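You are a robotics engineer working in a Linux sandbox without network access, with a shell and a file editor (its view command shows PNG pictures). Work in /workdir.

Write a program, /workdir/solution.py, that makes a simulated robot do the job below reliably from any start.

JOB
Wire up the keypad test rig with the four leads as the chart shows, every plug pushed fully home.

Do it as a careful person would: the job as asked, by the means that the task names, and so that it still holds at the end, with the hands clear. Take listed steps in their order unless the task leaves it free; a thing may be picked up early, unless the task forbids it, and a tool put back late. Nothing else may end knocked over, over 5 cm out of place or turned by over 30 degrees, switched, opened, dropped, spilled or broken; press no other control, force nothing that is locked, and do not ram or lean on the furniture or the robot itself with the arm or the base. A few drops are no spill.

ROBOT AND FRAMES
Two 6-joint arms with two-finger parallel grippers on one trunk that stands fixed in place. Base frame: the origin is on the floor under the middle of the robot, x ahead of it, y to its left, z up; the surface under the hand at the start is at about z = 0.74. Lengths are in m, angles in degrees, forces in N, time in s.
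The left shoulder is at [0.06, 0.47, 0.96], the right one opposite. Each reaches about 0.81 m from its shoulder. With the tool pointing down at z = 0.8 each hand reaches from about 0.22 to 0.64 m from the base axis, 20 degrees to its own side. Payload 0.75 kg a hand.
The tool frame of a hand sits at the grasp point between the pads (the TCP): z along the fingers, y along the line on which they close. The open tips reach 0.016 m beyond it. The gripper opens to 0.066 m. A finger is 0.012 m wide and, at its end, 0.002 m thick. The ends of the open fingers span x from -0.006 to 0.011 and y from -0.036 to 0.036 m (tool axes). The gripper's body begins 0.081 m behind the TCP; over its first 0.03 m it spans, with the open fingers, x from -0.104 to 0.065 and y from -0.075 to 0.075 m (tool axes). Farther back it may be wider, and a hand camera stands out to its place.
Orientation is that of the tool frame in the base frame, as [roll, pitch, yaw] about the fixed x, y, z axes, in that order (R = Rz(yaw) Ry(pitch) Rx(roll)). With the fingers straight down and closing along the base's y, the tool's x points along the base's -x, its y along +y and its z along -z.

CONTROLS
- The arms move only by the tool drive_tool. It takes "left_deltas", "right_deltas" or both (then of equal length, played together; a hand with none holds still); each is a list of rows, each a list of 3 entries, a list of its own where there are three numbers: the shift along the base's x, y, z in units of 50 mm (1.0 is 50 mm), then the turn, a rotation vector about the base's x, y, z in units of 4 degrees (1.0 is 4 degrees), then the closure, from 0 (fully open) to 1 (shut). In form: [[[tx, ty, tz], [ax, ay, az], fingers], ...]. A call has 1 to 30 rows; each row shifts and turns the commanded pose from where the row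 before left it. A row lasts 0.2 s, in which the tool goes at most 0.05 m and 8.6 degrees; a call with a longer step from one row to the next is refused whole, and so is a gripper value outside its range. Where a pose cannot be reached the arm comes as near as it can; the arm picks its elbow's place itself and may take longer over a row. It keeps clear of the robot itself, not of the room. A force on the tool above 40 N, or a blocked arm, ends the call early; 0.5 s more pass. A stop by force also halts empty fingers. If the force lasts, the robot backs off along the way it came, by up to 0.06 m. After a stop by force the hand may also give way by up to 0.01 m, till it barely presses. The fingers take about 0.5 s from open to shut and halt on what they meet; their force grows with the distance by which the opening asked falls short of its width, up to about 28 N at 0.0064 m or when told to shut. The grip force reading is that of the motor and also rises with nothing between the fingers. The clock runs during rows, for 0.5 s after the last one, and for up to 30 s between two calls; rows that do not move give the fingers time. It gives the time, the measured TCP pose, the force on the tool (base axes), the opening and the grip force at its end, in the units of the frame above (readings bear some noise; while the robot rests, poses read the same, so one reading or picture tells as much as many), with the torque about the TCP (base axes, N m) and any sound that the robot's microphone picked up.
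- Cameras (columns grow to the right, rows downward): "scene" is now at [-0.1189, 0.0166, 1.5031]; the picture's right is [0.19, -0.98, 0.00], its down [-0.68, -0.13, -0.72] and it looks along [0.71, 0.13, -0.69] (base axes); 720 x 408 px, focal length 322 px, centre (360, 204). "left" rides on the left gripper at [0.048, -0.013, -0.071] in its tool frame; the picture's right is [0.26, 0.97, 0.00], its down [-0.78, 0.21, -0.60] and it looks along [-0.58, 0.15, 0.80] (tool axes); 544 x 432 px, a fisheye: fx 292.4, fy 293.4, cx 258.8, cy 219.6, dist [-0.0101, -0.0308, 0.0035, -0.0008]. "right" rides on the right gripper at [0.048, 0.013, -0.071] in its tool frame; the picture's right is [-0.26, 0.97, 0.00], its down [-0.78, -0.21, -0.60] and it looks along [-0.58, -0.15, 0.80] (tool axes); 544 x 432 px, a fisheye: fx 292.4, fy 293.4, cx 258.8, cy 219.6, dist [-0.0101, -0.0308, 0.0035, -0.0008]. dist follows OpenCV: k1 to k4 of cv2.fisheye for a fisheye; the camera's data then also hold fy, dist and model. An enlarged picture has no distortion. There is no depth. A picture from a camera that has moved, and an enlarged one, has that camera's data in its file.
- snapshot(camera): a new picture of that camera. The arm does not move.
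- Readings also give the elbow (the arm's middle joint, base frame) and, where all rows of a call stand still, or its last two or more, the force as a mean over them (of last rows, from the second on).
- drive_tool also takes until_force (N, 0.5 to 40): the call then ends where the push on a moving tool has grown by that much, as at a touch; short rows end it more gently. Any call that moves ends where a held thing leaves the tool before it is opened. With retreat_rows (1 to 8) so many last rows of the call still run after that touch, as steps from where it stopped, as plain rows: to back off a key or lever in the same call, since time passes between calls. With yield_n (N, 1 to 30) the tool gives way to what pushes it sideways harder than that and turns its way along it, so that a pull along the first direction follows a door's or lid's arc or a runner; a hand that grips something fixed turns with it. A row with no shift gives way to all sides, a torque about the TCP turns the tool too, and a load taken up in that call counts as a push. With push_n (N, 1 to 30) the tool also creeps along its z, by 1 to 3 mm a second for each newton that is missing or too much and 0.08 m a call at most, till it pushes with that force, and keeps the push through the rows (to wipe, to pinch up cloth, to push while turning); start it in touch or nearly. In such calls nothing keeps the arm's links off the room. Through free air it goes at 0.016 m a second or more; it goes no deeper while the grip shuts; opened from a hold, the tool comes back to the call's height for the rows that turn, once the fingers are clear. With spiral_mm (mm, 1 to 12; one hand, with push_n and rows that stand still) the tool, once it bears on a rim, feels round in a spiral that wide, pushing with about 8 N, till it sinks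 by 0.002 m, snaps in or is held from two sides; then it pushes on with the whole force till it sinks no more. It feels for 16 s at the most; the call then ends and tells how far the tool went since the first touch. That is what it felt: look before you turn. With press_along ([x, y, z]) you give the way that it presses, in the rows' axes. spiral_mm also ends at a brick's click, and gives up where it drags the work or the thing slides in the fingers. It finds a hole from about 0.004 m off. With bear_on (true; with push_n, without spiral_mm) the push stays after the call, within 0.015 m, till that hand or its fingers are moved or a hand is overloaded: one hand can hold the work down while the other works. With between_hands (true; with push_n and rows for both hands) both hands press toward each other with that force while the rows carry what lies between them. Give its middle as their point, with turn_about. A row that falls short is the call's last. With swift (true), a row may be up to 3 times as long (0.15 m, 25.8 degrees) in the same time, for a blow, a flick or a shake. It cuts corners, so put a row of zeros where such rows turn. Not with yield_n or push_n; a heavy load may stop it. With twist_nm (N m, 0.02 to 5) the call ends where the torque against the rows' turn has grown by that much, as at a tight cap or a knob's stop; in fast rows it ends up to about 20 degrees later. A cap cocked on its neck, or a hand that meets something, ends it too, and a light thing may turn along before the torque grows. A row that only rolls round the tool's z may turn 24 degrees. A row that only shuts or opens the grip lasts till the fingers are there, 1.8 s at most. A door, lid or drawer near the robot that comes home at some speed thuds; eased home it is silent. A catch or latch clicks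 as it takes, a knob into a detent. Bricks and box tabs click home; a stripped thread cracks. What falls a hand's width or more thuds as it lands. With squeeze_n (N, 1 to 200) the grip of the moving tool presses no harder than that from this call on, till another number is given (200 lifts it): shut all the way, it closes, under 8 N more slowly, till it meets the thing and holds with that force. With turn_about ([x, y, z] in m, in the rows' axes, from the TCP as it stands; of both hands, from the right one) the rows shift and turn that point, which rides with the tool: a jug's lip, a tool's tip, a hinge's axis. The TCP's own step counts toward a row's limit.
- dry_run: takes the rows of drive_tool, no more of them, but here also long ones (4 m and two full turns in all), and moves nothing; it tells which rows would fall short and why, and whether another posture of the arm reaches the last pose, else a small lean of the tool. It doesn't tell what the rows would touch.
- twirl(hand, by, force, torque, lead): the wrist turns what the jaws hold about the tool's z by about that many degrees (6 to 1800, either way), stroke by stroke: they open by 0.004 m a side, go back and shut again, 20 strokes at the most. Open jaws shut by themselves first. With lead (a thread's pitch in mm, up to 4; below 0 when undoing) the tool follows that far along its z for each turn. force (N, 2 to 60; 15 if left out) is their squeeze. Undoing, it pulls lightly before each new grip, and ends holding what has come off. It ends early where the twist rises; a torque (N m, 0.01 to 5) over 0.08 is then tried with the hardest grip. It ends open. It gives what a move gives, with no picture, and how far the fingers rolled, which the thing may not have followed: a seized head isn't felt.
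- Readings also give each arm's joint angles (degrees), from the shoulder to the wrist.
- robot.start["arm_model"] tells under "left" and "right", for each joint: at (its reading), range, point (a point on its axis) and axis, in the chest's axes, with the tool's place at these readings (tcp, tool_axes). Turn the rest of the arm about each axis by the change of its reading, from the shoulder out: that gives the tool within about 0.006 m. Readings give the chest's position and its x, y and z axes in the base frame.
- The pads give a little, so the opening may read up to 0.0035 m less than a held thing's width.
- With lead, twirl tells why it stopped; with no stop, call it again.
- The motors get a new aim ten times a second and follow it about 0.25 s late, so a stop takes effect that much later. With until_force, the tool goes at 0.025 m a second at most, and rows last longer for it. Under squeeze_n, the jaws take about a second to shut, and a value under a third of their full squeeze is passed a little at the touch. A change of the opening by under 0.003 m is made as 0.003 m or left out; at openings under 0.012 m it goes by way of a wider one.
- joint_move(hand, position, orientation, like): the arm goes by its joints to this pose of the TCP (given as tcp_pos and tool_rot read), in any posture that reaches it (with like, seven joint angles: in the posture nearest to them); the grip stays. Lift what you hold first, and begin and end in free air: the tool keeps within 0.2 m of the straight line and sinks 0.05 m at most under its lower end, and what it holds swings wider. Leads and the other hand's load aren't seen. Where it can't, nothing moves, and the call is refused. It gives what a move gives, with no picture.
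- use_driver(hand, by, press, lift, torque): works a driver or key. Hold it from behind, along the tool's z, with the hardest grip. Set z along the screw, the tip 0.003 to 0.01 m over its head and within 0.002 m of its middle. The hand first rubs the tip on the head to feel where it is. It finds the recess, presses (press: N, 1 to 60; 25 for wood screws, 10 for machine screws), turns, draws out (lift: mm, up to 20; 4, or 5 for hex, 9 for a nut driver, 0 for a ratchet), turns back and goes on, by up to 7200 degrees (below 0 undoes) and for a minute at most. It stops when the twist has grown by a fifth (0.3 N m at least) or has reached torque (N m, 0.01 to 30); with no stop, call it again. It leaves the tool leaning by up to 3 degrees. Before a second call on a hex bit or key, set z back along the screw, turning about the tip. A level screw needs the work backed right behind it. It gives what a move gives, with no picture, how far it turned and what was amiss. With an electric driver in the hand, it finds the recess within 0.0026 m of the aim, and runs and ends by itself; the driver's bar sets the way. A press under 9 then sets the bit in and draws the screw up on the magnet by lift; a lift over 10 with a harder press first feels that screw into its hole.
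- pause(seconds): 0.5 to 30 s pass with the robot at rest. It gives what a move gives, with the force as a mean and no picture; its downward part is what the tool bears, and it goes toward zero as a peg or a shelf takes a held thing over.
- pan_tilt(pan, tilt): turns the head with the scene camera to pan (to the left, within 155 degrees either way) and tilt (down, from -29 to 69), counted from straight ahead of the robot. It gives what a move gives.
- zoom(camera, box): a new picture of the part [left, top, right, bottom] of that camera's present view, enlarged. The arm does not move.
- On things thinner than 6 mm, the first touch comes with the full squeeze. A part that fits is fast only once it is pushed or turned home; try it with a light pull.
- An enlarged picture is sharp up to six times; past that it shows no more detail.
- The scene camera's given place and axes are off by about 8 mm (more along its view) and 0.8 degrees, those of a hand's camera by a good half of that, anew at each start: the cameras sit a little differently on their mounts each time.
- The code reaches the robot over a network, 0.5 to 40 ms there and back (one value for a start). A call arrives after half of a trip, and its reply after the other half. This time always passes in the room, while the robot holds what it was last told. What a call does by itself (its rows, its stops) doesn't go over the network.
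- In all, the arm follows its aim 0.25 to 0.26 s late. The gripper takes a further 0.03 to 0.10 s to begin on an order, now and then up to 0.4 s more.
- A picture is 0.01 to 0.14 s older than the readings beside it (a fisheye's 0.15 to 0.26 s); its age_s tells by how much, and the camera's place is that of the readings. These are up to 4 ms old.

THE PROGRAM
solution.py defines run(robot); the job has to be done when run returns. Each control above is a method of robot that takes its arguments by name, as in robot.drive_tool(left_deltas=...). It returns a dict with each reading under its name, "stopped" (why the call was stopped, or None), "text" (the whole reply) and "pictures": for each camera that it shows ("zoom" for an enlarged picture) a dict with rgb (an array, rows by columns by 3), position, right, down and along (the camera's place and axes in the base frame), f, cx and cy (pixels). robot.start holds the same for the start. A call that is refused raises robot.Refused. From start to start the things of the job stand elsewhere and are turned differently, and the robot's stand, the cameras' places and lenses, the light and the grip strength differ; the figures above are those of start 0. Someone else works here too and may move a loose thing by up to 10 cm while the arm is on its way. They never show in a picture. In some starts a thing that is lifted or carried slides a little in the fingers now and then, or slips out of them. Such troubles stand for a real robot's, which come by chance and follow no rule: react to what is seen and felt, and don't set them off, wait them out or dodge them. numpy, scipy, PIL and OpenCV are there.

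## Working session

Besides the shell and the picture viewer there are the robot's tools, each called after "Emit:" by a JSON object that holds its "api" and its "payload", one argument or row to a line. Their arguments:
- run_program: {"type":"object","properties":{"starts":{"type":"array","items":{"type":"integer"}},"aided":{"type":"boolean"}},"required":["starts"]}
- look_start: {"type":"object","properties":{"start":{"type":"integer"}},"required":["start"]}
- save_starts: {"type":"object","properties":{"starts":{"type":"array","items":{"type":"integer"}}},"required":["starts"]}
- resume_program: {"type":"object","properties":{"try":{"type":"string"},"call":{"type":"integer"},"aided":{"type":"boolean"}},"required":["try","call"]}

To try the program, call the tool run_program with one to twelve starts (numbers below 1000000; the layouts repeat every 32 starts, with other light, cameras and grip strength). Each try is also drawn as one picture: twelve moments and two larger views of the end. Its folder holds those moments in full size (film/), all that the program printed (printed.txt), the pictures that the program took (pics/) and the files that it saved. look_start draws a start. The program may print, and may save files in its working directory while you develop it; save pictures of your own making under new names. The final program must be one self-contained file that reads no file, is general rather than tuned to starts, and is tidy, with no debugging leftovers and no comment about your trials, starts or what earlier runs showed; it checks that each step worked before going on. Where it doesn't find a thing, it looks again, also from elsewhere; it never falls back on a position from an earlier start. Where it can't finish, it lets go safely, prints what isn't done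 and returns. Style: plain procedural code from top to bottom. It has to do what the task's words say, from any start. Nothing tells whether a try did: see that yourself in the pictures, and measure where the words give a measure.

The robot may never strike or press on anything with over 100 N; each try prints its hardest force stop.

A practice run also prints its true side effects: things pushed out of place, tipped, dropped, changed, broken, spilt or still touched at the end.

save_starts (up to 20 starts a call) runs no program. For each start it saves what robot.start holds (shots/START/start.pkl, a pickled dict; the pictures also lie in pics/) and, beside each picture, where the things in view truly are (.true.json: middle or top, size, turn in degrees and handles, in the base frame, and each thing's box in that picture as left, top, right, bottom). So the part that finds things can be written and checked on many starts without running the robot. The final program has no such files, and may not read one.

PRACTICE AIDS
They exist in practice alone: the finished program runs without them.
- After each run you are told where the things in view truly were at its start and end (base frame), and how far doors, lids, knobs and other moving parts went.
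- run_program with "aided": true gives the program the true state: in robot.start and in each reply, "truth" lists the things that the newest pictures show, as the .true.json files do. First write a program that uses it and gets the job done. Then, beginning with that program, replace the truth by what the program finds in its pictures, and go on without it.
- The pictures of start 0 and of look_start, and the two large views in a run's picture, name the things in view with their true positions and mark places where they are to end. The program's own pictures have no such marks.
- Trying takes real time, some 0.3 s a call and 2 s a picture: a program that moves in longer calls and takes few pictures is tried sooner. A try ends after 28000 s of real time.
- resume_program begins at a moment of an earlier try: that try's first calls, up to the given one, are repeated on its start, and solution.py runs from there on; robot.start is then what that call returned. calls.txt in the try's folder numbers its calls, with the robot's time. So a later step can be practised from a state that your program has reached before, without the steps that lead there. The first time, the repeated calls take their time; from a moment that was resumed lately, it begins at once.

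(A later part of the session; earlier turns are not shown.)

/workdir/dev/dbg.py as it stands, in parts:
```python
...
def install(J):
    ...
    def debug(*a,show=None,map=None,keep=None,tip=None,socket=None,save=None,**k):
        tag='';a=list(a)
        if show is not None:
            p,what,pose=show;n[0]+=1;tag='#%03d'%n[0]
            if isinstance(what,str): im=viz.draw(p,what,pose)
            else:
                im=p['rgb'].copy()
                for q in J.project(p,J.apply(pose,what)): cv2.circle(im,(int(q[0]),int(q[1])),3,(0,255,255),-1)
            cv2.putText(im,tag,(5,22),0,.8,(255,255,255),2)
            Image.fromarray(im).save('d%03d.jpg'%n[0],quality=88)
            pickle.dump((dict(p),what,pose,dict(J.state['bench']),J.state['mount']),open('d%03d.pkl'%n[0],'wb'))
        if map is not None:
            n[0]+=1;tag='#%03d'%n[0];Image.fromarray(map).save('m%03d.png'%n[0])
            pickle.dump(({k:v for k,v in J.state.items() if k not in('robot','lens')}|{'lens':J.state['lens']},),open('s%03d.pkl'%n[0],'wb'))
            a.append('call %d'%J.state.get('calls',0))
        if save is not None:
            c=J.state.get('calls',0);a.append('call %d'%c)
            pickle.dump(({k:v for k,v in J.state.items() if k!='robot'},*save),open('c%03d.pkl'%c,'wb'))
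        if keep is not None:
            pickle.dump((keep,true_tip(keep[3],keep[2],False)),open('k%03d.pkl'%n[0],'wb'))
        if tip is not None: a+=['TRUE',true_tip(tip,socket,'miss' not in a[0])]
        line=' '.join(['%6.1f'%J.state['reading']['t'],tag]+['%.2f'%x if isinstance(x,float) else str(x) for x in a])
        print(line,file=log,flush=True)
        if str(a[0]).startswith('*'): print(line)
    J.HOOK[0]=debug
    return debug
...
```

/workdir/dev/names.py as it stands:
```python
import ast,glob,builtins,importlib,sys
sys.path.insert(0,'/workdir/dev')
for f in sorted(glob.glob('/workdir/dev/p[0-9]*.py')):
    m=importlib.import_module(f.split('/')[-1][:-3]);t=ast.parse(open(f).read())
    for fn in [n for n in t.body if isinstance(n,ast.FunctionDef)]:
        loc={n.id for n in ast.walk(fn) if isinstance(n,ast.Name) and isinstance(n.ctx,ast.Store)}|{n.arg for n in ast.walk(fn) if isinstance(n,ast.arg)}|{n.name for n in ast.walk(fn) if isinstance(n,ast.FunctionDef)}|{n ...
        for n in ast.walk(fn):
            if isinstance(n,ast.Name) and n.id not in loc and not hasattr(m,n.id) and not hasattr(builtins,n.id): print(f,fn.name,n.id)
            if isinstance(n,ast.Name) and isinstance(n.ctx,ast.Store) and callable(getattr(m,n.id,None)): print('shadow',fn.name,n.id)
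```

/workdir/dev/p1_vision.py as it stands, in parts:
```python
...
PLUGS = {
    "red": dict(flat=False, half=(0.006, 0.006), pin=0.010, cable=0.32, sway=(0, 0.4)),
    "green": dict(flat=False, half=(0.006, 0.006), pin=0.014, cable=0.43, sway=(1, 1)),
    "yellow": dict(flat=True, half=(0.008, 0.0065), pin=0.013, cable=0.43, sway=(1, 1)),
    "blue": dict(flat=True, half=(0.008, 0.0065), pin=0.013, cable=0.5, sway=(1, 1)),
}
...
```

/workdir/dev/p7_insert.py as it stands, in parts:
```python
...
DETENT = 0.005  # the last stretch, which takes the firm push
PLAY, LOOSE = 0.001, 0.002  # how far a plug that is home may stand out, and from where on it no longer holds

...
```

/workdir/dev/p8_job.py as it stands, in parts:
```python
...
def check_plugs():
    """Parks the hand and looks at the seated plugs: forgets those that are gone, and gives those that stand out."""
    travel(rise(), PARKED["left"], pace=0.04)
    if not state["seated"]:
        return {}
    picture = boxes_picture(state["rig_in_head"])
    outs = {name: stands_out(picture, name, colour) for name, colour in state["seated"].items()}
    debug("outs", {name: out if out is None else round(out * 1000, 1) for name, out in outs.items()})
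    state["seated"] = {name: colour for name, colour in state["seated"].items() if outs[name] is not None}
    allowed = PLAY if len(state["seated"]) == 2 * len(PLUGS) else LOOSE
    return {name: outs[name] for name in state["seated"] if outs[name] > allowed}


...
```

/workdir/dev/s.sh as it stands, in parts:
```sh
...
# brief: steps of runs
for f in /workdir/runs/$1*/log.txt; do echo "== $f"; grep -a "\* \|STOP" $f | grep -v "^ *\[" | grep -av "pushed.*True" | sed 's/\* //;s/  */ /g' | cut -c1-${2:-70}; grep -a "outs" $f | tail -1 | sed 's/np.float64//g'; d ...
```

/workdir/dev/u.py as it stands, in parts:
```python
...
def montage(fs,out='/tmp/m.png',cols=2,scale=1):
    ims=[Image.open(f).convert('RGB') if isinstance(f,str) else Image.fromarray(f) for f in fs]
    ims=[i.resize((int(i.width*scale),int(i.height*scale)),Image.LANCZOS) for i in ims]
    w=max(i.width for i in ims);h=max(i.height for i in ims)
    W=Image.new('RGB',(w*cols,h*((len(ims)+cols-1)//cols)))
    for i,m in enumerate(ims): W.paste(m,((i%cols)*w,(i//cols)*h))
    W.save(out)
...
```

Emit:
{"api": "run_program", "payload": {
  "starts": [10,11,12,13,14,3]
}}

```text
start 10: the program ran to its end; ended at 910 s after 690 calls; force stops 0; side effects: none; picture: runs/046_start10/film.png
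truly, at the start (base frame, m): red lead middle [0.445, 0.009, 0.743]; red plug middle [0.48, 0.187, 0.746], turned -5.0 degrees; red plug middle [0.416, -0.17, 0.746], turned 174.0 degrees; yellow lead middle [0.432, 0.051, 0.743]; yellow plug middle [0.405, 0.282, 0.746], turned -6.0 degrees; yellow plug middle [0.474, -0.181, 0.746], turned -175.0 degrees; green lead middle [0.424, 0.035, 0.745]; green plug middle [0.47, 0.268, 0.746], turned -1.0 degrees; green plug middle [0.357, -0.193, 0.746], turned 166.0 degrees; blue lead middle [0.279, -0.008, 0.742]; blue plug middle [0.291, 0.265, 0.746], turned -3.0 degrees; blue plug middle [0.265, -0.281, 0.746], turned 177.0 degrees
truly, at the end (base frame, m): red lead middle [0.436, -0.014, 0.772]; red plug middle [0.511, -0.013, 0.785], turned -91.0 degrees; red plug middle [0.51, -0.103, 0.785], turned -91.0 degrees; yellow lead middle [0.421, 0.161, 0.769]; yellow plug middle [0.512, 0.289, 0.785], turned -90.0 degrees; yellow plug middle [0.512, 0.143, 0.784], turned -90.0 degrees; green lead middle [0.405, 0.141, 0.761]; green plug middle [0.512, 0.237, 0.785], turned 89.0 degrees; green plug middle [0.513, 0.039, 0.785], turned 91.0 degrees; blue lead middle [0.389, 0.243, 0.759]; blue plug middle [0.513, 0.393, 0.785], turned -90.0 degrees; blue plug middle [0.512, 0.091, 0.784], turned -90.0 degrees; top frame middle [0.46, -0.442, 0.761], turned -90.0 degrees; green membrane middle [0.46, -0.53, 0.757], turned -90.0 degrees; parts rest middle [0.46, -0.53, 0.748], turned -90.0 degrees; blue dome sheet middle [0.46, -0.618, 0.759], turned -90.0 degrees
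  47.3  * step red tug 5.77 [-55.35  59.52] [  0.  22. -12.] 0.02 [-221.27   -0.49]
  85.2  * step yellow connect 4.24 [-118.4   229.58] [ 0. 26.  0.] C [-217.53  397.1 ]
 136.2  * pushed C True [14.41 -0.33 -0.62] 5.57 1
 146.1  * step yellow tug 5.42 [-223.39  102.85] [ 0. 22.  0.] 0.02 [-220.27  241.33]
 187.7  * step yellow connect 5.40 [-168.33   58.81] [ 8. 26.  8.] ROWS None
 233.7  * pushed ROWS True [13.68 -0.33 -1.5 ] 8.57 1
 244.5  * step green tug -2.46 [-123.49  198.36] [ 0. 22.  0.] 0.02 [-221.04  319.13]
 281.4  * step yellow connect 6.57 [-48.53 258.  ] [ 0. 26. -8.] C None
 326.2  * pushed C True [14.23 -0.03 -1.01] 6.22 1
 335.7  * step green connect 1.85 [-100.42  178.45] [ 8. 26.  8.] TRIG [-102.93  198.89]
 387.1  * pushed TRIG True [16.23  0.29 -0.98] 8.20 1
 396.6  * step green connect -0.01 [-216.97  -71.39] [ 0. 26.  0.] START None
 452.6  * pushed START True [17.37 -0.81 -1.99] 13.43 1
 463.3  * step red connect 6.07 [-88.39  48.06] [ 0. 26.  0.] 5 V [-101.51   64.09]
 513.5  * pushed 5 V True [ 8.46 -0.95 -0.04] 11.91 0
 524.8  * step red connect 2.99 [-187.48  132.88] [ 0. 26.  8.] LAMP None
 589.5  * pushed LAMP True [13.27  0.24  0.7 ] 25.95 0
 598.7  * step yellow tug -1.33 [-110.37  -11.73] [-180.   22.    0.] 0.02 [-219.18  -98.92]
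 632.3  * FAILED
 640.9  * step yellow tug -0.69 [-66.39 121.31] [ 0. 22.  0.] 0.02 [-160.9   178.98]
 676.0  * step yellow connect 3.25 [-83.73 260.85] [ 0. 26.  0.] C [-97.38 245.26]
 722.1  * pushed C True [13.28 -0.26 -0.84] 6.32 1
 731.8  * step yellow connect 1.99 [-29.01  54.67] [ 0. 26.  0.] ROWS None
 777.6  * pushed ROWS True [14.42 -0.28 -1.81] 8.55 1
 787.9  * step blue connect 0.64 [-236.15  212.8 ] [ 0. 26.  0.] A [-236.36  192.08]
 837.1  * pushed A True [14.07 -0.12 -0.6 ] 6.72 1
 846.2  * step blue connect -0.01 [-244.73 -130.74] [ 0. 26.  0.] COLS None
 899.0  * pushed COLS True [15.4  -1.03 -1.76] 10.51 1

start 11: the program ran to its end; ended at 631 s after 474 calls; force stops 0; side effects: none; picture: runs/046_start11/film.png
truly, at the start (base frame, m): red lead middle [0.431, 0.061, 0.743]; red plug middle [0.419, 0.242, 0.746], turned 4.0 degrees; red plug middle [0.443, -0.12, 0.746], turned -176.0 degrees; yellow lead middle [0.353, 0.029, 0.743]; yellow plug middle [0.36, 0.268, 0.746], turned -2.0 degrees; yellow plug middle [0.346, -0.209, 0.746], turned 178.0 degrees; green lead middle [0.312, 0.136, 0.743]; green plug middle [0.306, 0.373, 0.746], turned -5.0 degrees; green plug middle [0.339, -0.102, 0.746], turned -176.0 degrees; blue lead middle [0.281, 0.036, 0.742]; blue plug middle [0.274, 0.31, 0.746], turned 2.0 degrees; blue plug middle [0.292, -0.238, 0.746], turned -178.0 degrees
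truly, at the end (base frame, m): red lead middle [0.368, -0.061, 0.765]; red plug middle [0.46, -0.104, 0.785], turned -91.0 degrees; red plug middle [0.461, -0.013, 0.785], turned -90.0 degrees; yellow lead middle [0.345, 0.204, 0.759]; yellow plug middle [0.462, 0.289, 0.785], turned -90.0 degrees; yellow plug middle [0.462, 0.143, 0.784], turned -90.0 degrees; green lead middle [0.363, 0.177, 0.762]; green plug middle [0.463, 0.237, 0.785], turned -90.0 degrees; green plug middle [0.463, 0.039, 0.785], turned -84.0 degrees; blue lead middle [0.338, 0.241, 0.759]; blue plug middle [0.462, 0.393, 0.785], turned -90.0 degrees; blue plug middle [0.462, 0.091, 0.785], turned -90.0 degrees; top frame middle [0.41, -0.442, 0.761], turned -90.0 degrees; green membrane middle [0.41, -0.53, 0.757], turned -90.0 degrees; parts rest middle [0.41, -0.53, 0.748], turned -90.0 degrees; blue dome sheet middle [0.41, -0.618, 0.759], turned -90.0 degrees
  46.5  * step yellow connect 0.68 [-115.79  215.11] [ 0. 26.  0.] C [-99.88 417.28]
 102.0  * pushed C True [14.03 -0.41 -0.78] 11.04 1
 112.1  * step yellow connect -0.01 [-159.07  -84.67] [ 0. 26.  0.] ROWS None
 164.0  * pushed ROWS True [13.94 -0.48 -0.74] 9.21 1
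 174.5  * step red connect 4.77 [-56.94 192.2 ] [-15.  26. -16.] 5 V [-205.43  358.14]
 233.8  * pushed 5 V True [10.63 -0.81  0.65] 18.10 0
 244.7  * step red tug 5.89 [-150.49  -45.78] [-180.   22.    0.] 0.02 [-119.98 -118.64]
 282.4  * step red connect 4.01 [-117.58   82.51] [ 0. 26.  0.] LAMP None
 333.9  * pushed LAMP True [11.19 -0.95  0.03] 15.12 0
 345.5  * step green connect 0.90 [-175.83  409.96] [ 0. 26.  0.] TRIG [-100.    417.28]
 396.7  * pushed TRIG True [15.92 -0.52 -1.39] 9.49 1
 406.8  * step green tug 4.64 [-154.55  -28.68] [ 0. 22.  0.] 0.02 [-118.97    0.89]
 447.7  * step green connect -0.01 [-172.56  -40.41] [ 0. 26.  0.] START None
 504.3  * pushed START True [15.36 -0.33 -1.8 ] 10.93 1
 514.8  * step blue connect 1.80 [-200.82  257.14] [ 0. 20.  8.] A [-200.78  238.18]
 560.9  * pushed A True [12.28 -0.22 -0.47] 5.72 1
 570.0  * step blue connect -0.01 [-192.65 -141.13] [ 0. 26.  0.] COLS None
 620.6  * pushed COLS True [14.07 -0.91 -0.9 ] 10.65 1

start 12: the program ran to its end; ended at 577 s after 444 calls; force stops 0; side effects: none; picture: runs/046_start12/film.png
truly, at the start (base frame, m): red lead middle [0.415, -0.013, 0.743]; red plug middle [0.392, 0.167, 0.746], turned 13.0 degrees; red plug middle [0.415, -0.194, 0.746], turned 178.0 degrees; yellow lead middle [0.37, 0.017, 0.743]; yellow plug middle [0.389, 0.255, 0.746], turned -6.0 degrees; yellow plug middle [0.35, -0.221, 0.746], turned 175.0 degrees; green lead middle [0.443, 0.025, 0.743]; green plug middle [0.423, 0.263, 0.746], turned 6.0 degrees; green plug middle [0.463, -0.213, 0.746], turned -175.0 degrees; blue lead middle [0.332, 0.172, 0.742]; blue plug middle [0.376, 0.442, 0.746], turned -9.0 degrees; blue plug middle [0.287, -0.098, 0.746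], turned 171.0 degrees
truly, at the end (base frame, m): red lead middle [0.453, -0.004, 0.773]; red plug middle [0.51, -0.102, 0.785], turned -96.0 degrees; red plug middle [0.51, -0.012, 0.785], turned 85.0 degrees; yellow lead middle [0.418, 0.168, 0.765]; yellow plug middle [0.512, 0.289, 0.785], turned -90.0 degrees; yellow plug middle [0.512, 0.143, 0.785], turned -90.0 degrees; green lead middle [0.397, 0.144, 0.758]; green plug middle [0.513, 0.237, 0.785], turned -90.0 degrees; green plug middle [0.513, 0.039, 0.785], turned -90.0 degrees; blue lead middle [0.41, 0.207, 0.762]; blue plug middle [0.512, 0.393, 0.785], turned -90.0 degrees; blue plug middle [0.512, 0.091, 0.785], turned -90.0 degrees; top frame middle [0.46, -0.442, 0.761], turned -90.0 degrees; green membrane middle [0.46, -0.53, 0.757], turned -90.0 degrees; parts rest middle [0.46, -0.53, 0.748], turned -90.0 degrees; blue dome sheet middle [0.46, -0.618, 0.759], turned -90.0 degrees
  45.9  * step green connect 1.74 [-104.5   210.47] [ 0. 26.  0.] TRIG [-221.38  397.22]
 100.8  * pushed TRIG True [14.59 -1.3  -1.43] 9.49 1
 110.3  * step green tug 5.44 [-180.19   61.2 ] [ 0. 22.  0.] 0.02 [-220.76  121.12]
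 145.7  * step green connect 2.12 [-131.1   -5.6] [ 0. 26.  0.] START None
 196.4  * pushed START True [14.33 -1.71 -1.68] 10.87 1
 206.5  * step blue connect 0.02 [-147.5   389.56] [ 0. 26.  0.] A [-157.    377.02]
 256.0  * pushed A True [12.41 -1.77 -0.85] 8.72 1
 264.9  * step blue connect -0.01 [-232.56 -137.43] [ 0. 26.  0.] COLS None
 317.9  * pushed COLS True [12.28 -1.35 -1.01] 10.95 1
 327.8  * step yellow connect 2.92 [-134.41  202.29] [ 0. 26.  0.] C [-137.59  337.11]
 378.4  * pushed C True [11.77 -1.31 -0.68] 9.09 1
 387.7  * step yellow connect -0.01 [-162.98 -138.67] [ 0. 26.  0.] ROWS None
 437.6  * pushed ROWS True [11.21 -1.28 -0.42] 8.40 1
 447.3  * step red connect 0.36 [-135.81  119.2 ] [ 0. 26.  0.] 5 V [-183.04  237.01]
 501.7  * pushed 5 V True [ 8.26 -1.12  0.12] 11.68 0
 512.4  * step red connect -0.01 [-126.67 -137.2 ] [ 0. 26.  0.] LAMP None
 566.8  * pushed LAMP True [ 7.96 -1.69 -0.26] 18.16 0

start 13: the program ran to its end; ended at 548 s after 433 calls; force stops 0; side effects: none; picture: runs/046_start13/film.png
truly, at the start (base frame, m): red lead middle [0.419, 0.175, 0.743]; red plug middle [0.425, 0.357, 0.746], turned -2.0 degrees; red plug middle [0.413, -0.006, 0.746], turned 178.0 degrees; yellow lead middle [0.329, 0.189, 0.743]; yellow plug middle [0.322, 0.426, 0.746], turned 3.0 degrees; yellow plug middle [0.345, -0.047, 0.747], turned -168.0 degrees; green lead middle [0.38, 0.179, 0.743]; green plug middle [0.376, 0.418, 0.746], turned 1.0 degrees; green plug middle [0.384, -0.06, 0.746], turned -179.0 degrees; blue lead middle [0.343, 0.072, 0.742]; blue plug middle [0.361, 0.344, 0.746], turned -1.0 degrees; blue plug middle [0.318, -0.2, 0.746], turned 175.0 degrees; wiring chart middle [0.763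, 0.103, 0.99], turned -91.0 degrees
truly, at the end (base frame, m): red lead middle [0.379, -0.038, 0.764]; red plug middle [0.46, -0.103, 0.785], turned -93.0 degrees; red plug middle [0.46, -0.012, 0.786], turned 80.0 degrees; yellow lead middle [0.348, 0.188, 0.763]; yellow plug middle [0.462, 0.289, 0.785], turned -90.0 degrees; yellow plug middle [0.462, 0.143, 0.785], turned -90.0 degrees; green lead middle [0.347, 0.145, 0.761]; green plug middle [0.463, 0.237, 0.785], turned -89.0 degrees; green plug middle [0.463, 0.039, 0.785], turned -90.0 degrees; blue lead middle [0.342, 0.225, 0.76]; blue plug middle [0.462, 0.393, 0.785], turned -89.0 degrees; blue plug middle [0.462, 0.091, 0.785], turned -90.0 degrees; top frame middle [0.41, -0.442, 0.761], turned -90.0 degrees; green membrane middle [0.41, -0.53, 0.757], turned -90.0 degrees; parts rest middle [0.41, -0.53, 0.748], turned -90.0 degrees; blue dome sheet middle [0.41, -0.618, 0.759], turned -90.0 degrees
  45.4  * step green connect 0.83 [-100.3   365.75] [ 0. 26.  0.] TRIG [-220.    397.28]
  97.7  * pushed TRIG True [17.41  0.16 -1.31] 8.50 1
 107.4  * step green connect -0.01 [-89.68 -69.53] [ 0. 26.  0.] START None
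 161.7  * pushed START True [17.43 -0.32 -1.77] 13.80 1
 172.2  * step blue connect 0.69 [-114.71  292.08] [ 0. 20.  0.] A [-179.99  379.11]
 223.3  * pushed A True [14.1  -0.1  -1.47] 8.37 1
 232.6  * step blue connect 0.31 [-147.04 -163.56] [ 0. 26.  0.] COLS None
 285.0  * pushed COLS True [14.45 -0.1  -1.19] 11.29 1
 295.3  * step yellow connect -0.01 [-153.14  373.77] [ 0. 26.  0.] C [-153.14  353.05]
 345.1  * pushed C True [14.51 -0.5  -0.34] 8.91 1
 354.6  * step yellow connect -0.01 [-124.42 -128.38] [ 0. 26.  0.] ROWS None
 405.8  * pushed ROWS True [14.59 -0.8  -1.32] 10.96 1
 415.9  * step red connect 5.09 [-50.62 306.74] [  0.  26. -22.] 5 V [-55.65 286.18]
 472.2  * pushed 5 V True [11.25  0.3   1.62] 20.11 0
 483.1  * step red connect 1.99 [-139.45  155.6 ] [ 0. 26.  0.] LAMP None
 537.5  * pushed LAMP True [10.7  -0.2   0.27] 14.37 0

start 14: the program ran to its end; ended at 608 s after 471 calls; force stops 0; side effects: none; picture: runs/046_start14/film.png
truly, at the start (base frame, m): red lead middle [0.405, 0.157, 0.744]; red plug middle [0.393, 0.337, 0.746], turned 8.0 degrees; red plug middle [0.383, -0.022, 0.746], turned 170.0 degrees; yellow lead middle [0.402, 0.087, 0.743]; yellow plug middle [0.361, 0.32, 0.746], turned 5.0 degrees; yellow plug middle [0.444, -0.145, 0.746], turned -170.0 degrees; green lead middle [0.341, 0.272, 0.743]; green plug middle [0.363, 0.509, 0.746], turned -5.0 degrees; green plug middle [0.324, 0.033, 0.746], turned 175.0 degrees; blue lead middle [0.239, 0.213, 0.742]; blue plug middle [0.225, 0.486, 0.746], turned 3.0 degrees; blue plug middle [0.253, -0.06, 0.746], turned -177.0 degrees; wiring chart middle [0.759, 0.2, 0.99], turned -90.0 degrees
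truly, at the end (base frame, m): red lead middle [0.365, 0.049, 0.768]; red plug middle [0.461, 0.087, 0.785], turned 93.0 degrees; red plug middle [0.461, -0.004, 0.785], turned -90.0 degrees; yellow lead middle [0.342, 0.303, 0.762]; yellow plug middle [0.462, 0.389, 0.785], turned -90.0 degrees; yellow plug middle [0.462, 0.243, 0.785], turned -90.0 degrees; green lead middle [0.357, 0.272, 0.763]; green plug middle [0.463, 0.337, 0.785], turned -90.0 degrees; green plug middle [0.463, 0.139, 0.785], turned -88.0 degrees; blue lead middle [0.337, 0.335, 0.759]; blue plug middle [0.462, 0.493, 0.784], turned -91.0 degrees; blue plug middle [0.462, 0.191, 0.785], turned -90.0 degrees; top frame middle [0.41, -0.342, 0.761], turned -90.0 degrees; green membrane middle [0.41, -0.43, 0.757], turned -90.0 degrees; parts rest middle [0.41, -0.43, 0.748], turned -90.0 degrees; blue dome sheet middle [0.41, -0.518, 0.759], turned -90.0 degrees
  45.1  * step yellow connect 1.28 [-113.75  167.69] [ 0. 20.  0.] C [-220.08  419.11]
  97.8  * pushed C True [13.66 -0.22 -0.59] 6.09 1
 106.8  * step yellow tug 5.56 [-194.85   94.05] [-180.   22.    0.] 0.02 [-199.39  158.79]
 147.8  * step red connect 0.59 [-93.29 223.83] [ 0. 26.  0.] LAMP [-101.29  204.71]
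 200.5  * pushed LAMP True [10.71 -0.16  0.35] 15.91 0
 210.5  * step red connect -0.01 [-118.23 -158.31] [ 0. 26.  0.] 5 V None
 260.1  * pushed 5 V True [ 9.93 -0.1   0.33] 11.51 0
 270.5  * step yellow connect 5.93 [-118.47    6.74] [-15.  26.  -8.] ROWS None
 318.0  * pushed ROWS True [13.96  0.38 -0.45] 8.76 1
 327.6  * step green connect 0.19 [-111.41  357.49] [ 0. 20.  0.] TRIG [-117.93  418.99]
 376.6  * pushed TRIG True [16.38  0.32 -0.84] 7.00 1
 385.8  * step green connect 1.99 [-160.5   -76.87] [ 0. 26.  0.] START None
 435.7  * pushed START True [15.83 -0.27 -1.16] 8.17 1
 445.7  * step blue tug 0.18 [-248.87  275.62] [40. 22. 12.] 0.03 [-136.56  401.44]
 490.0  * step blue connect 6.57 [-219.75 -110.24] [-8. 26. -8.] COLS [-179.27 -137.73]
 541.0  * pushed COLS True [15.08  0.53 -0.92] 9.11 1
 550.8  * step blue connect -0.01 [-181.77  428.54] [ 0. 20.  0.] A None
 599.2  * pushed A True [13.24  0.18  0.2 ] 9.07 1

start 3: the program ran to its end; ended at 628 s after 470 calls; force stops 0; side effects: none; picture: runs/046_start3/film.png
truly, at the start (base frame, m): red lead middle [0.402, 0.269, 0.743]; red plug middle [0.395, 0.45, 0.746], turned 5.0 degrees; red plug middle [0.414, 0.088, 0.746], turned -170.0 degrees; yellow lead middle [0.422, 0.134, 0.743]; yellow plug middle [0.436, 0.372, 0.746], turned -4.0 degrees; yellow plug middle [0.41, -0.104, 0.746], turned 177.0 degrees; green lead middle [0.375, 0.142, 0.743]; green plug middle [0.372, 0.381, 0.746], turned 1.0 degrees; green plug middle [0.378, -0.097, 0.746], turned -179.0 degrees; blue lead middle [0.262, 0.185, 0.742]; blue plug middle [0.261, 0.459, 0.746], turned 0.0 degrees; blue plug middle [0.263, -0.088, 0.746], turned -180.0 degrees
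truly, at the end (base frame, m): red lead middle [0.384, 0.07, 0.769]; red plug middle [0.461, 0.087, 0.785], turned -90.0 degrees; red plug middle [0.461, -0.003, 0.785], turned -92.0 degrees; yellow lead middle [0.349, 0.335, 0.758]; yellow plug middle [0.462, 0.389, 0.785], turned -90.0 degrees; yellow plug middle [0.463, 0.243, 0.785], turned -90.0 degrees; green lead middle [0.359, 0.213, 0.76]; green plug middle [0.463, 0.337, 0.785], turned -90.0 degrees; green plug middle [0.463, 0.139, 0.785], turned -91.0 degrees; blue lead middle [0.338, 0.346, 0.758]; blue plug middle [0.462, 0.493, 0.784], turned -90.0 degrees; blue plug middle [0.463, 0.191, 0.785], turned -90.0 degrees; top frame middle [0.41, -0.342, 0.761], turned -90.0 degrees; green membrane middle [0.41, -0.43, 0.757], turned -90.0 degrees; parts rest middle [0.41, -0.43, 0.748], turned -90.0 degrees; blue dome sheet middle [0.41, -0.518, 0.759], turned -90.0 degrees
  46.5  * step yellow tug -1.29 [-47.29 141.71] [-20.  22. -12.] 0.03 [-160.61  -81.21]
  86.8  * step green connect 0.35 [-104.43  228.57] [ 0. 20.  0.] TRIG [-200.    319.11]
 144.1  * pushed TRIG True [20.24  1.26 -1.73] 11.27 1
 153.2  * step green connect -0.01 [-105.94 -156.8 ] [ 0. 26.  0.] START None
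 202.3  * pushed START True [19.34  0.76 -2.26] 8.78 1
 212.1  * step red connect 2.26 [-80.33 292.18] [-8. 26.  0.] LAMP [-200.96  417.34]
 269.7  * pushed LAMP True [11.    0.93 -0.29] 12.82 0
 279.5  * step red connect 2.20 [-100.73  168.6 ] [ 0. 26.  0.] 5 V None
 329.8  * pushed 5 V True [10.45  0.89  0.57] 12.83 0
 340.2  * step yellow connect 2.31 [-175.39   16.21] [ 0. 20.  8.] C [-224.73  398.58]
 401.2  * pushed C True [15.72  0.6  -1.77] 11.09 1
 410.0  * step yellow tug 6.99 [-171.06  103.23] [-180.   22.    0.] 0.02 [-179.38  238.79]
 453.0  * step yellow connect 2.61 [-108.18    4.55] [-15.  26.  -8.] ROWS None
 502.1  * pushed ROWS True [16.85  1.14 -0.3 ] 8.43 1
 511.5  * step blue connect 4.00 [-214.66  306.7 ] [ 0. 20. 16.] A [-196.85  259.11]
 561.1  * pushed A True [14.8  -1.75 -1.93] 8.54 1
 569.7  * step blue connect 1.99 [-210.55 -137.65] [  0.  26. -16.] COLS None
 618.3  * pushed COLS True [17.08  0.79 -1.33] 8.22 1
```

```bash
cd /workdir/runs/046_start10; grep -a "survey\|outs" log.txt | sed 's/np.float64//g' | cut -c1-150; cd /workdir/dev; python -c "
from u import *
import glob
fs=sorted(glob.glob('../runs/046_start10/m*.png'))
montage([np.array(Image.open(f))[:300,120:820] for f in fs[:12]],cols=2,scale=0.8)
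"
```

```text
  47.3 #017 survey call 47
  85.2 #021 survey call 69
 146.1  outs {'C': (0.2)}
 146.1 #029 survey call 114
 187.7  outs {'C': (0.2)}
 187.7 #033 survey call 138
 244.5  outs {'C': (0.2), 'ROWS': (0.2)}
 244.5 #041 survey call 182
 281.4  outs {'C': None, 'ROWS': (1.0)}
 281.4 #045 survey call 206
 335.7  outs {'ROWS': (1.0), 'C': (0.2)}
 335.7 #053 survey call 250
 396.6  outs {'ROWS': (1.0), 'C': (0.2), 'TRIG': (-0.5)}
 396.6 #061 survey call 295
 463.3  outs {'ROWS': (1.0), 'C': (0.2), 'TRIG': (-0.5), 'START': (-0.1)}
 463.3 #069 survey call 343
 524.8  outs {'ROWS': (1.0), 'C': (0.2), 'TRIG': (-0.4), 'START': (-0.2), '5 V': (0.4)}
 524.8 #077 survey call 395
 598.7  outs {'ROWS': None, 'C': None, 'TRIG': (-0.0), 'START': (0.1), '5 V': (0.4), 'LAMP': (-0.3)}
 598.7 #085 survey call 457
 640.9  outs {'TRIG': (0.0), 'START': (0.1), '5 V': (0.4), 'LAMP': (-0.2)}
 640.9 #091 survey call 486
 676.0  outs {'TRIG': (0.2), 'START': (-0.0), '5 V': (0.4), 'LAMP': (-0.2)}
 676.0 #095 survey call 509
 731.8  outs {'TRIG': (0.2), 'START': (0.0), '5 V': (0.5), 'LAMP': (-0.2), 'C': (0.5)}
 731.8 #103 survey call 554
 787.9  outs {'TRIG': (0.2), 'START': (0.0), '5 V': (0.5), 'LAMP': (-0.2), 'C': (0.5), 'ROWS': (0.4)}
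 787.9 #111 survey call 599
 846.2  outs {'TRIG': (0.3), 'START': (0.0), '5 V': (0.4), 'LAMP': (-0.2), 'C': (0.5), 'ROWS': (0.4), 'A': (0.1)}
 846.2 #119 survey call 645
 910.2  outs {'TRIG': (0.2), 'START': (0.1), '5 V': (0.5), 'LAMP': (-0.2), 'C': (0.5), 'ROWS': (0.3), 'A': (-0.0), 'COLS': (0.5)}
```

View /tmp/m.png

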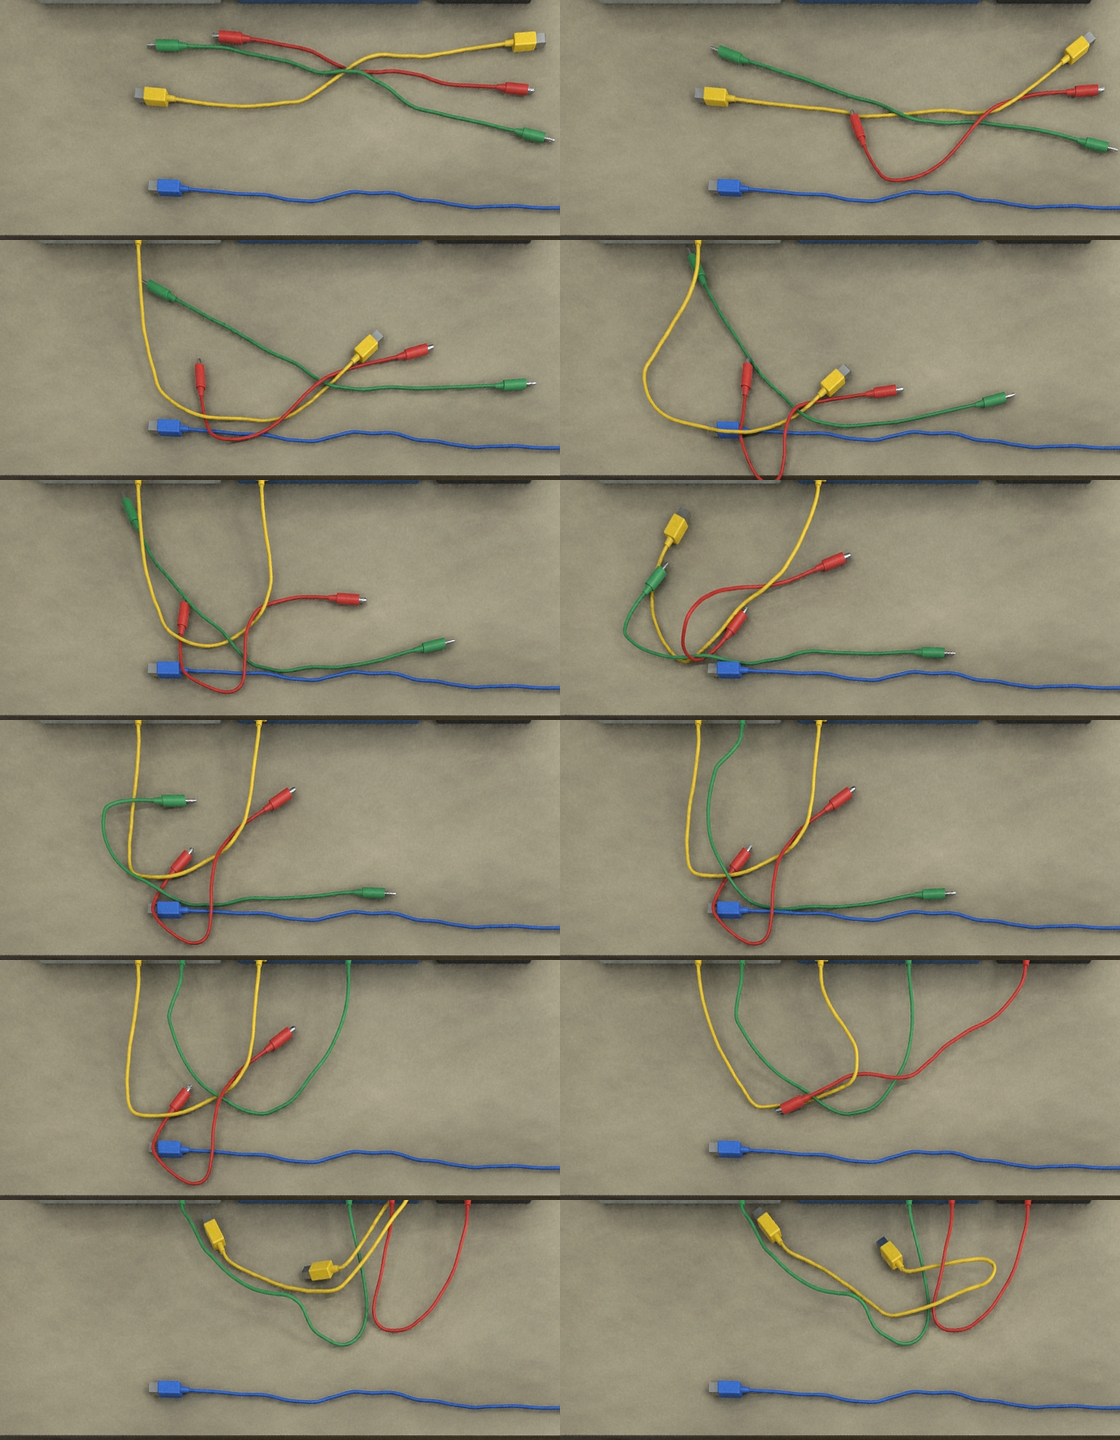

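```bash
cd /workdir/runs/046_start10; awk '$1>524 && $1<599' log.txt | grep -av "  at \|options" | cut -c1-170 | head -40; cd /workdir/dev; python -c "
from u import *
r='../runs/046_start10/'
montage([r+'d%03d.jpg'%i for i in (78,79,80,81,82,84)],cols=3,scale=0.7)
"
```

```text
 524.8  outs {'ROWS': np.float64(1.0), 'C': np.float64(0.2), 'TRIG': np.float64(-0.4), 'START': np.float64(-0.2), '5 V': np.float64(0.4)}
 524.8 #077 survey call 395
 524.8  * step red connect 2.99 [-187.48  132.88] [ 0. 26.  8.] LAMP None
 534.4 #078 plug red 0.00 0.71
 534.4    off [-7.12  4.95 -0.08] mm [ -0.2   12.66 -14.48] deg
 536.4 #079 plug red 1.00 0.99
 536.4    off [ 2.99 -0.28 -1.57] mm [0.05 2.41 3.08] deg
 537.6 #080 plug red 1.00 1.00
 537.6    off [-0.34 -0.68  0.37] mm [-0.26  0.18  0.03] deg
 543.6    touch 13.60 [-180.03  107.38  -25.65] [-7.2  8.2  9.6]
 545.6    touch 0.10 [-179.83  107.28  -25.75] [-6.3  6.8  9. ]
 545.6    down [-3.21 -1.03 -4.54] mm [-0.42  0.76  0.03] deg [-6.3  6.8  9. ]
 546.9    shut 0.0108 [-5.1  4.3  7.5]
 549.2 #081 plug red 0.55 0.91
 549.2    held [3.6  0.26 6.47] mm [-0.06 -6.28  1.04] deg
 561.1 #082 plug red 1.00 0.96
 561.1    held [3.65 0.08 6.4 ] mm [ 0.02 -6.92  0.38] deg
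 561.1    socket 0.73 [-0.91  1.11]
 561.1    miss [-37.69  -3.51   3.01] [-47.68 -81.38   2.72] mm [-25.47  -1.74  -0.75] deg TRUE None
 565.0 #083 plug red 1.00 0.94
 565.0    held [4.01 0.08 6.31] mm [ 0.05 -7.49  0.12] deg
 565.0    socket 0.75 [-0.31 -0.08]
 565.0    miss [-20.27  -0.13  -0.33] [-30.27 -78.16  -0.36] mm [-24.82  -0.26   0.19] deg TRUE None
 568.5 #084 plug red 1.00 0.92
 568.5    held [4.16 0.06 6.25] mm [ 0.07 -7.66 -0.01] deg
 568.5    socket 0.81 [-0.04  0.4 ]
 568.5    miss [-8.98  1.02 -0.17] [-18.98 -77.02  -0.23] mm [-24.82  -0.47   0.24] deg TRUE None
 568.5    lined call 422
 569.5    push [-6.98 -1.24  0.89] 0.00 [-6.8  5.5  2.3] [ -0.11  18.96 -24.87] []
 570.3    push [-5.05 -0.69  0.16] 0.19 [-11.   11.4   2.5] [ -0.35  19.28 -24.82] []
 571.0    push [-2.04  0.55  0.72] 0.40 [-11.5  11.3   3.5] [ -0.5   19.39 -24.81] []
 571.7    push [ 0.46 -0.25  0.32] 0.21 [-11.6  10.6   2.7] [ -0.5   19.39 -24.81] []
 572.5    push [ 1.04 -0.51  0.36] 0.21 [-13.3  11.3   3.2] [ -0.55  19.28 -24.82] []
 573.2    push [ 1.7  -0.6   0.33] 0.93 [-14.6  12.8   4.2] [ -0.62  19.04 -24.76] []
 573.9    push [ 2.41 -0.67  0.25] 1.62 [-9.2  9.3  4.9] [ -0.56  19.06 -24.85] []
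 574.6    push [ 2.61 -0.57  0.25] 2.29 [-17.2  14.4   5.3] [ -0.56  19.06 -24.85] []
 575.4    push [ 3.3  -0.85 -0.2 ] 3.15 [-17.4  14.9   5.4] [ -0.45  18.97 -24.96] []
 576.2    push [ 3.82 -0.63 -0.2 ] 4.35 [-14.9  12.3   3.6] [ -0.7   19.17 -24.84] []
 576.9    push [ 3.89 -0.98 -0.44] 5.55 [-22.4  16.7   4.1] [ -0.54  18.92 -24.68] []
 577.6    push [ 4.72 -0.97 -0.32] 6.75 [-13.    7.8   3.7] [ -0.63  19.14 -24.65] []
```

View /tmp/m.png

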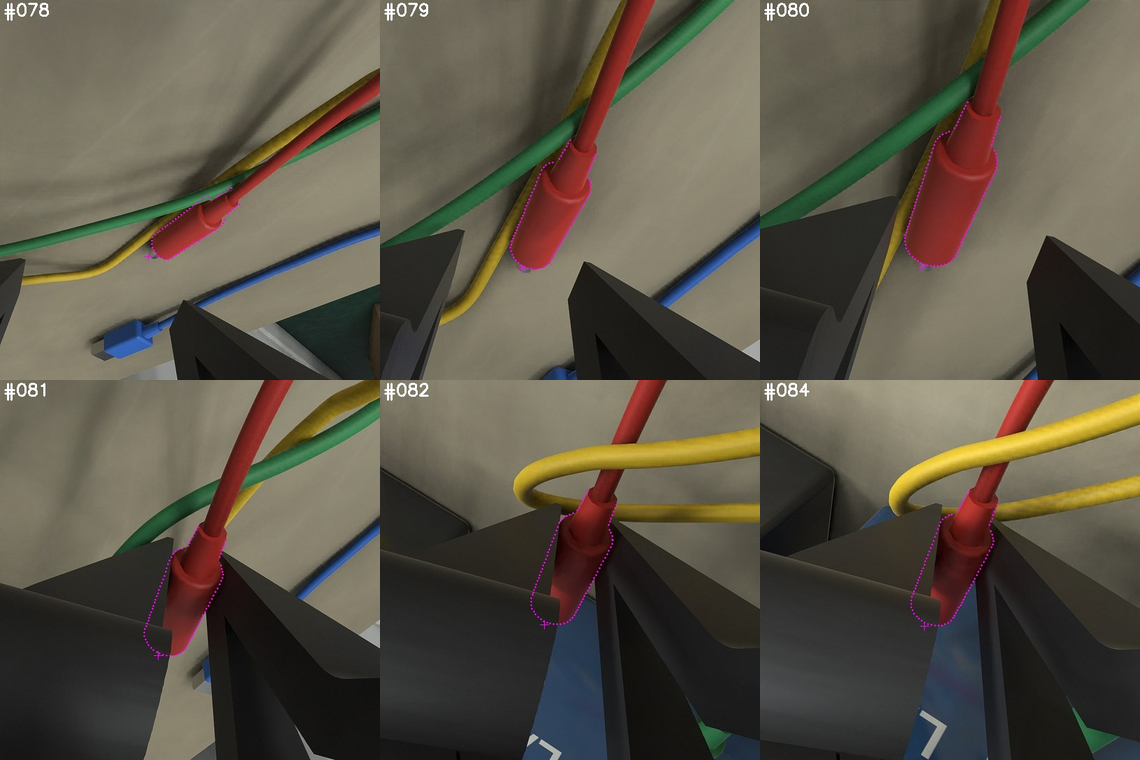

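```bash
cd /workdir/dev; python - <<'E'
def sub(f,a,b):
    s=open(f).read(); assert s.count(a)==1,(f,a,s.count(a)); open(f,'w').write(s.replace(a,b))
sub('dbg.py',"        if str(a[0]).startswith('*'): print(line)\n","")
sub('p1_vision.py','sway=(0, 0.4)),','sway=(0, 0.4), play=0.001),')
s=open('p1_vision.py').read().replace('sway=(1, 1)),','sway=(1, 1), play=0.0007),');open('p1_vision.py','w').write(s)
sub('p7_insert.py','PLAY, LOOSE = 0.001, 0.002  # how far a plug that is home may stand out, and from where on it no longer holds','LOOSE = 0.002  # a plug that stands out farther no longer holds')
sub('p8_job.py','''    allowed = PLAY if len(state["seated"]) == 2 * len(PLUGS) else LOOSE
    return {name: outs[name] for name in state["seated"] if outs[name] > allowed}
''','''    last_look = len(state["seated"]) == 2 * len(PLUGS)
    return {name: outs[name] for name, colour in state["seated"].items()
            if outs[name] > (PLUGS[colour]["play"] if last_look else LOOSE)}
''')
E
python names.py
cat > s.sh <<'E'
#!/bin/bash
# one line of steps for each run
for f in /workdir/runs/$1*/log.txt; do echo -n "$(basename $(dirname $f)): "; grep -a "\* \|STOP\|outs" $f | python3 -c "
import sys,re
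o=[];last=''
for l in sys.stdin:
    w=l.split()
    if 'outs' in l:
        last=re.sub(r'np.float64|[()\'{}]','',l.split('outs')[1].strip())
        if 'None' in l: o.append('GONE')
    elif 'STOP' in l: o.append('STOP@'+w[0])
    elif 'FAILED' in l: o.append('X@%.0f'%float(w[0]))
    elif 'again' in l: o.append('again:'+w[4])
    elif 'step' in l: o.append(w[3][0]+('-tug' if w[4]=='tug' else ''))
    elif 'pushed' in l: o.append(('(%.0f)' if 'True' in l else '(no %.0f)')%float(w[-2]))
print(' '.join(o).replace(' (','('),'|',last)
"; done
E
./s.sh 046
```

```text
046_start10: r-tug y(6) y-tug y(9) g-tug GONE y(6) g(8) g(13) r(12) r(26) STOP@590.7 GONE y-tug X@632 y-tug y(6) y(9) b(7) b(11) | TRIG: 0.2, START: 0.1, 5 V: 0.5, LAMP: -0.2, C: 0.5, ROWS: 0.3, A: -0.0, COLS: 0.5
046_start11: y(11) y(9) r(18) r-tug r(15) g(9) g-tug g(11) b(6) b(11) | C: 0.3, ROWS: 0.5, 5 V: 0.4, LAMP: -0.4, TRIG: -0.5, START: 0.1, A: 0.6, COLS: 0.3
046_start12: g(9) g-tug g(11) b(9) b(11) y(9) y(8) r(12) r(18) | TRIG: -0.5, START: -0.2, A: 0.1, COLS: 0.2, C: 0.3, ROWS: 0.1, 5 V: 0.4, LAMP: 0.3
046_start13: g(8) g(14) b(8) b(11) y(9) y(11) r(20) r(14) | TRIG: -0.4, START: -0.2, A: 0.2, COLS: 0.5, C: 0.2, ROWS: 0.0, 5 V: 0.0, LAMP: -0.4
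046_start14: y(6) y-tug r(16) r(12) y(9) g(7) g(8) b-tug b(9) b(9) | C: 0.4, LAMP: -0.4, 5 V: -0.4, ROWS: -0.0, TRIG: -0.4, START: -0.2, COLS: 0.2, A: 0.7
046_start3: y-tug g(11) g(9) r(13) r(13) y(11) y-tug y(8) b(9) b(8) | TRIG: -0.7, START: -0.1, LAMP: -0.3, 5 V: -0.2, C: 0.3, ROWS: 0.0, A: 0.4, COLS: 0.2
```

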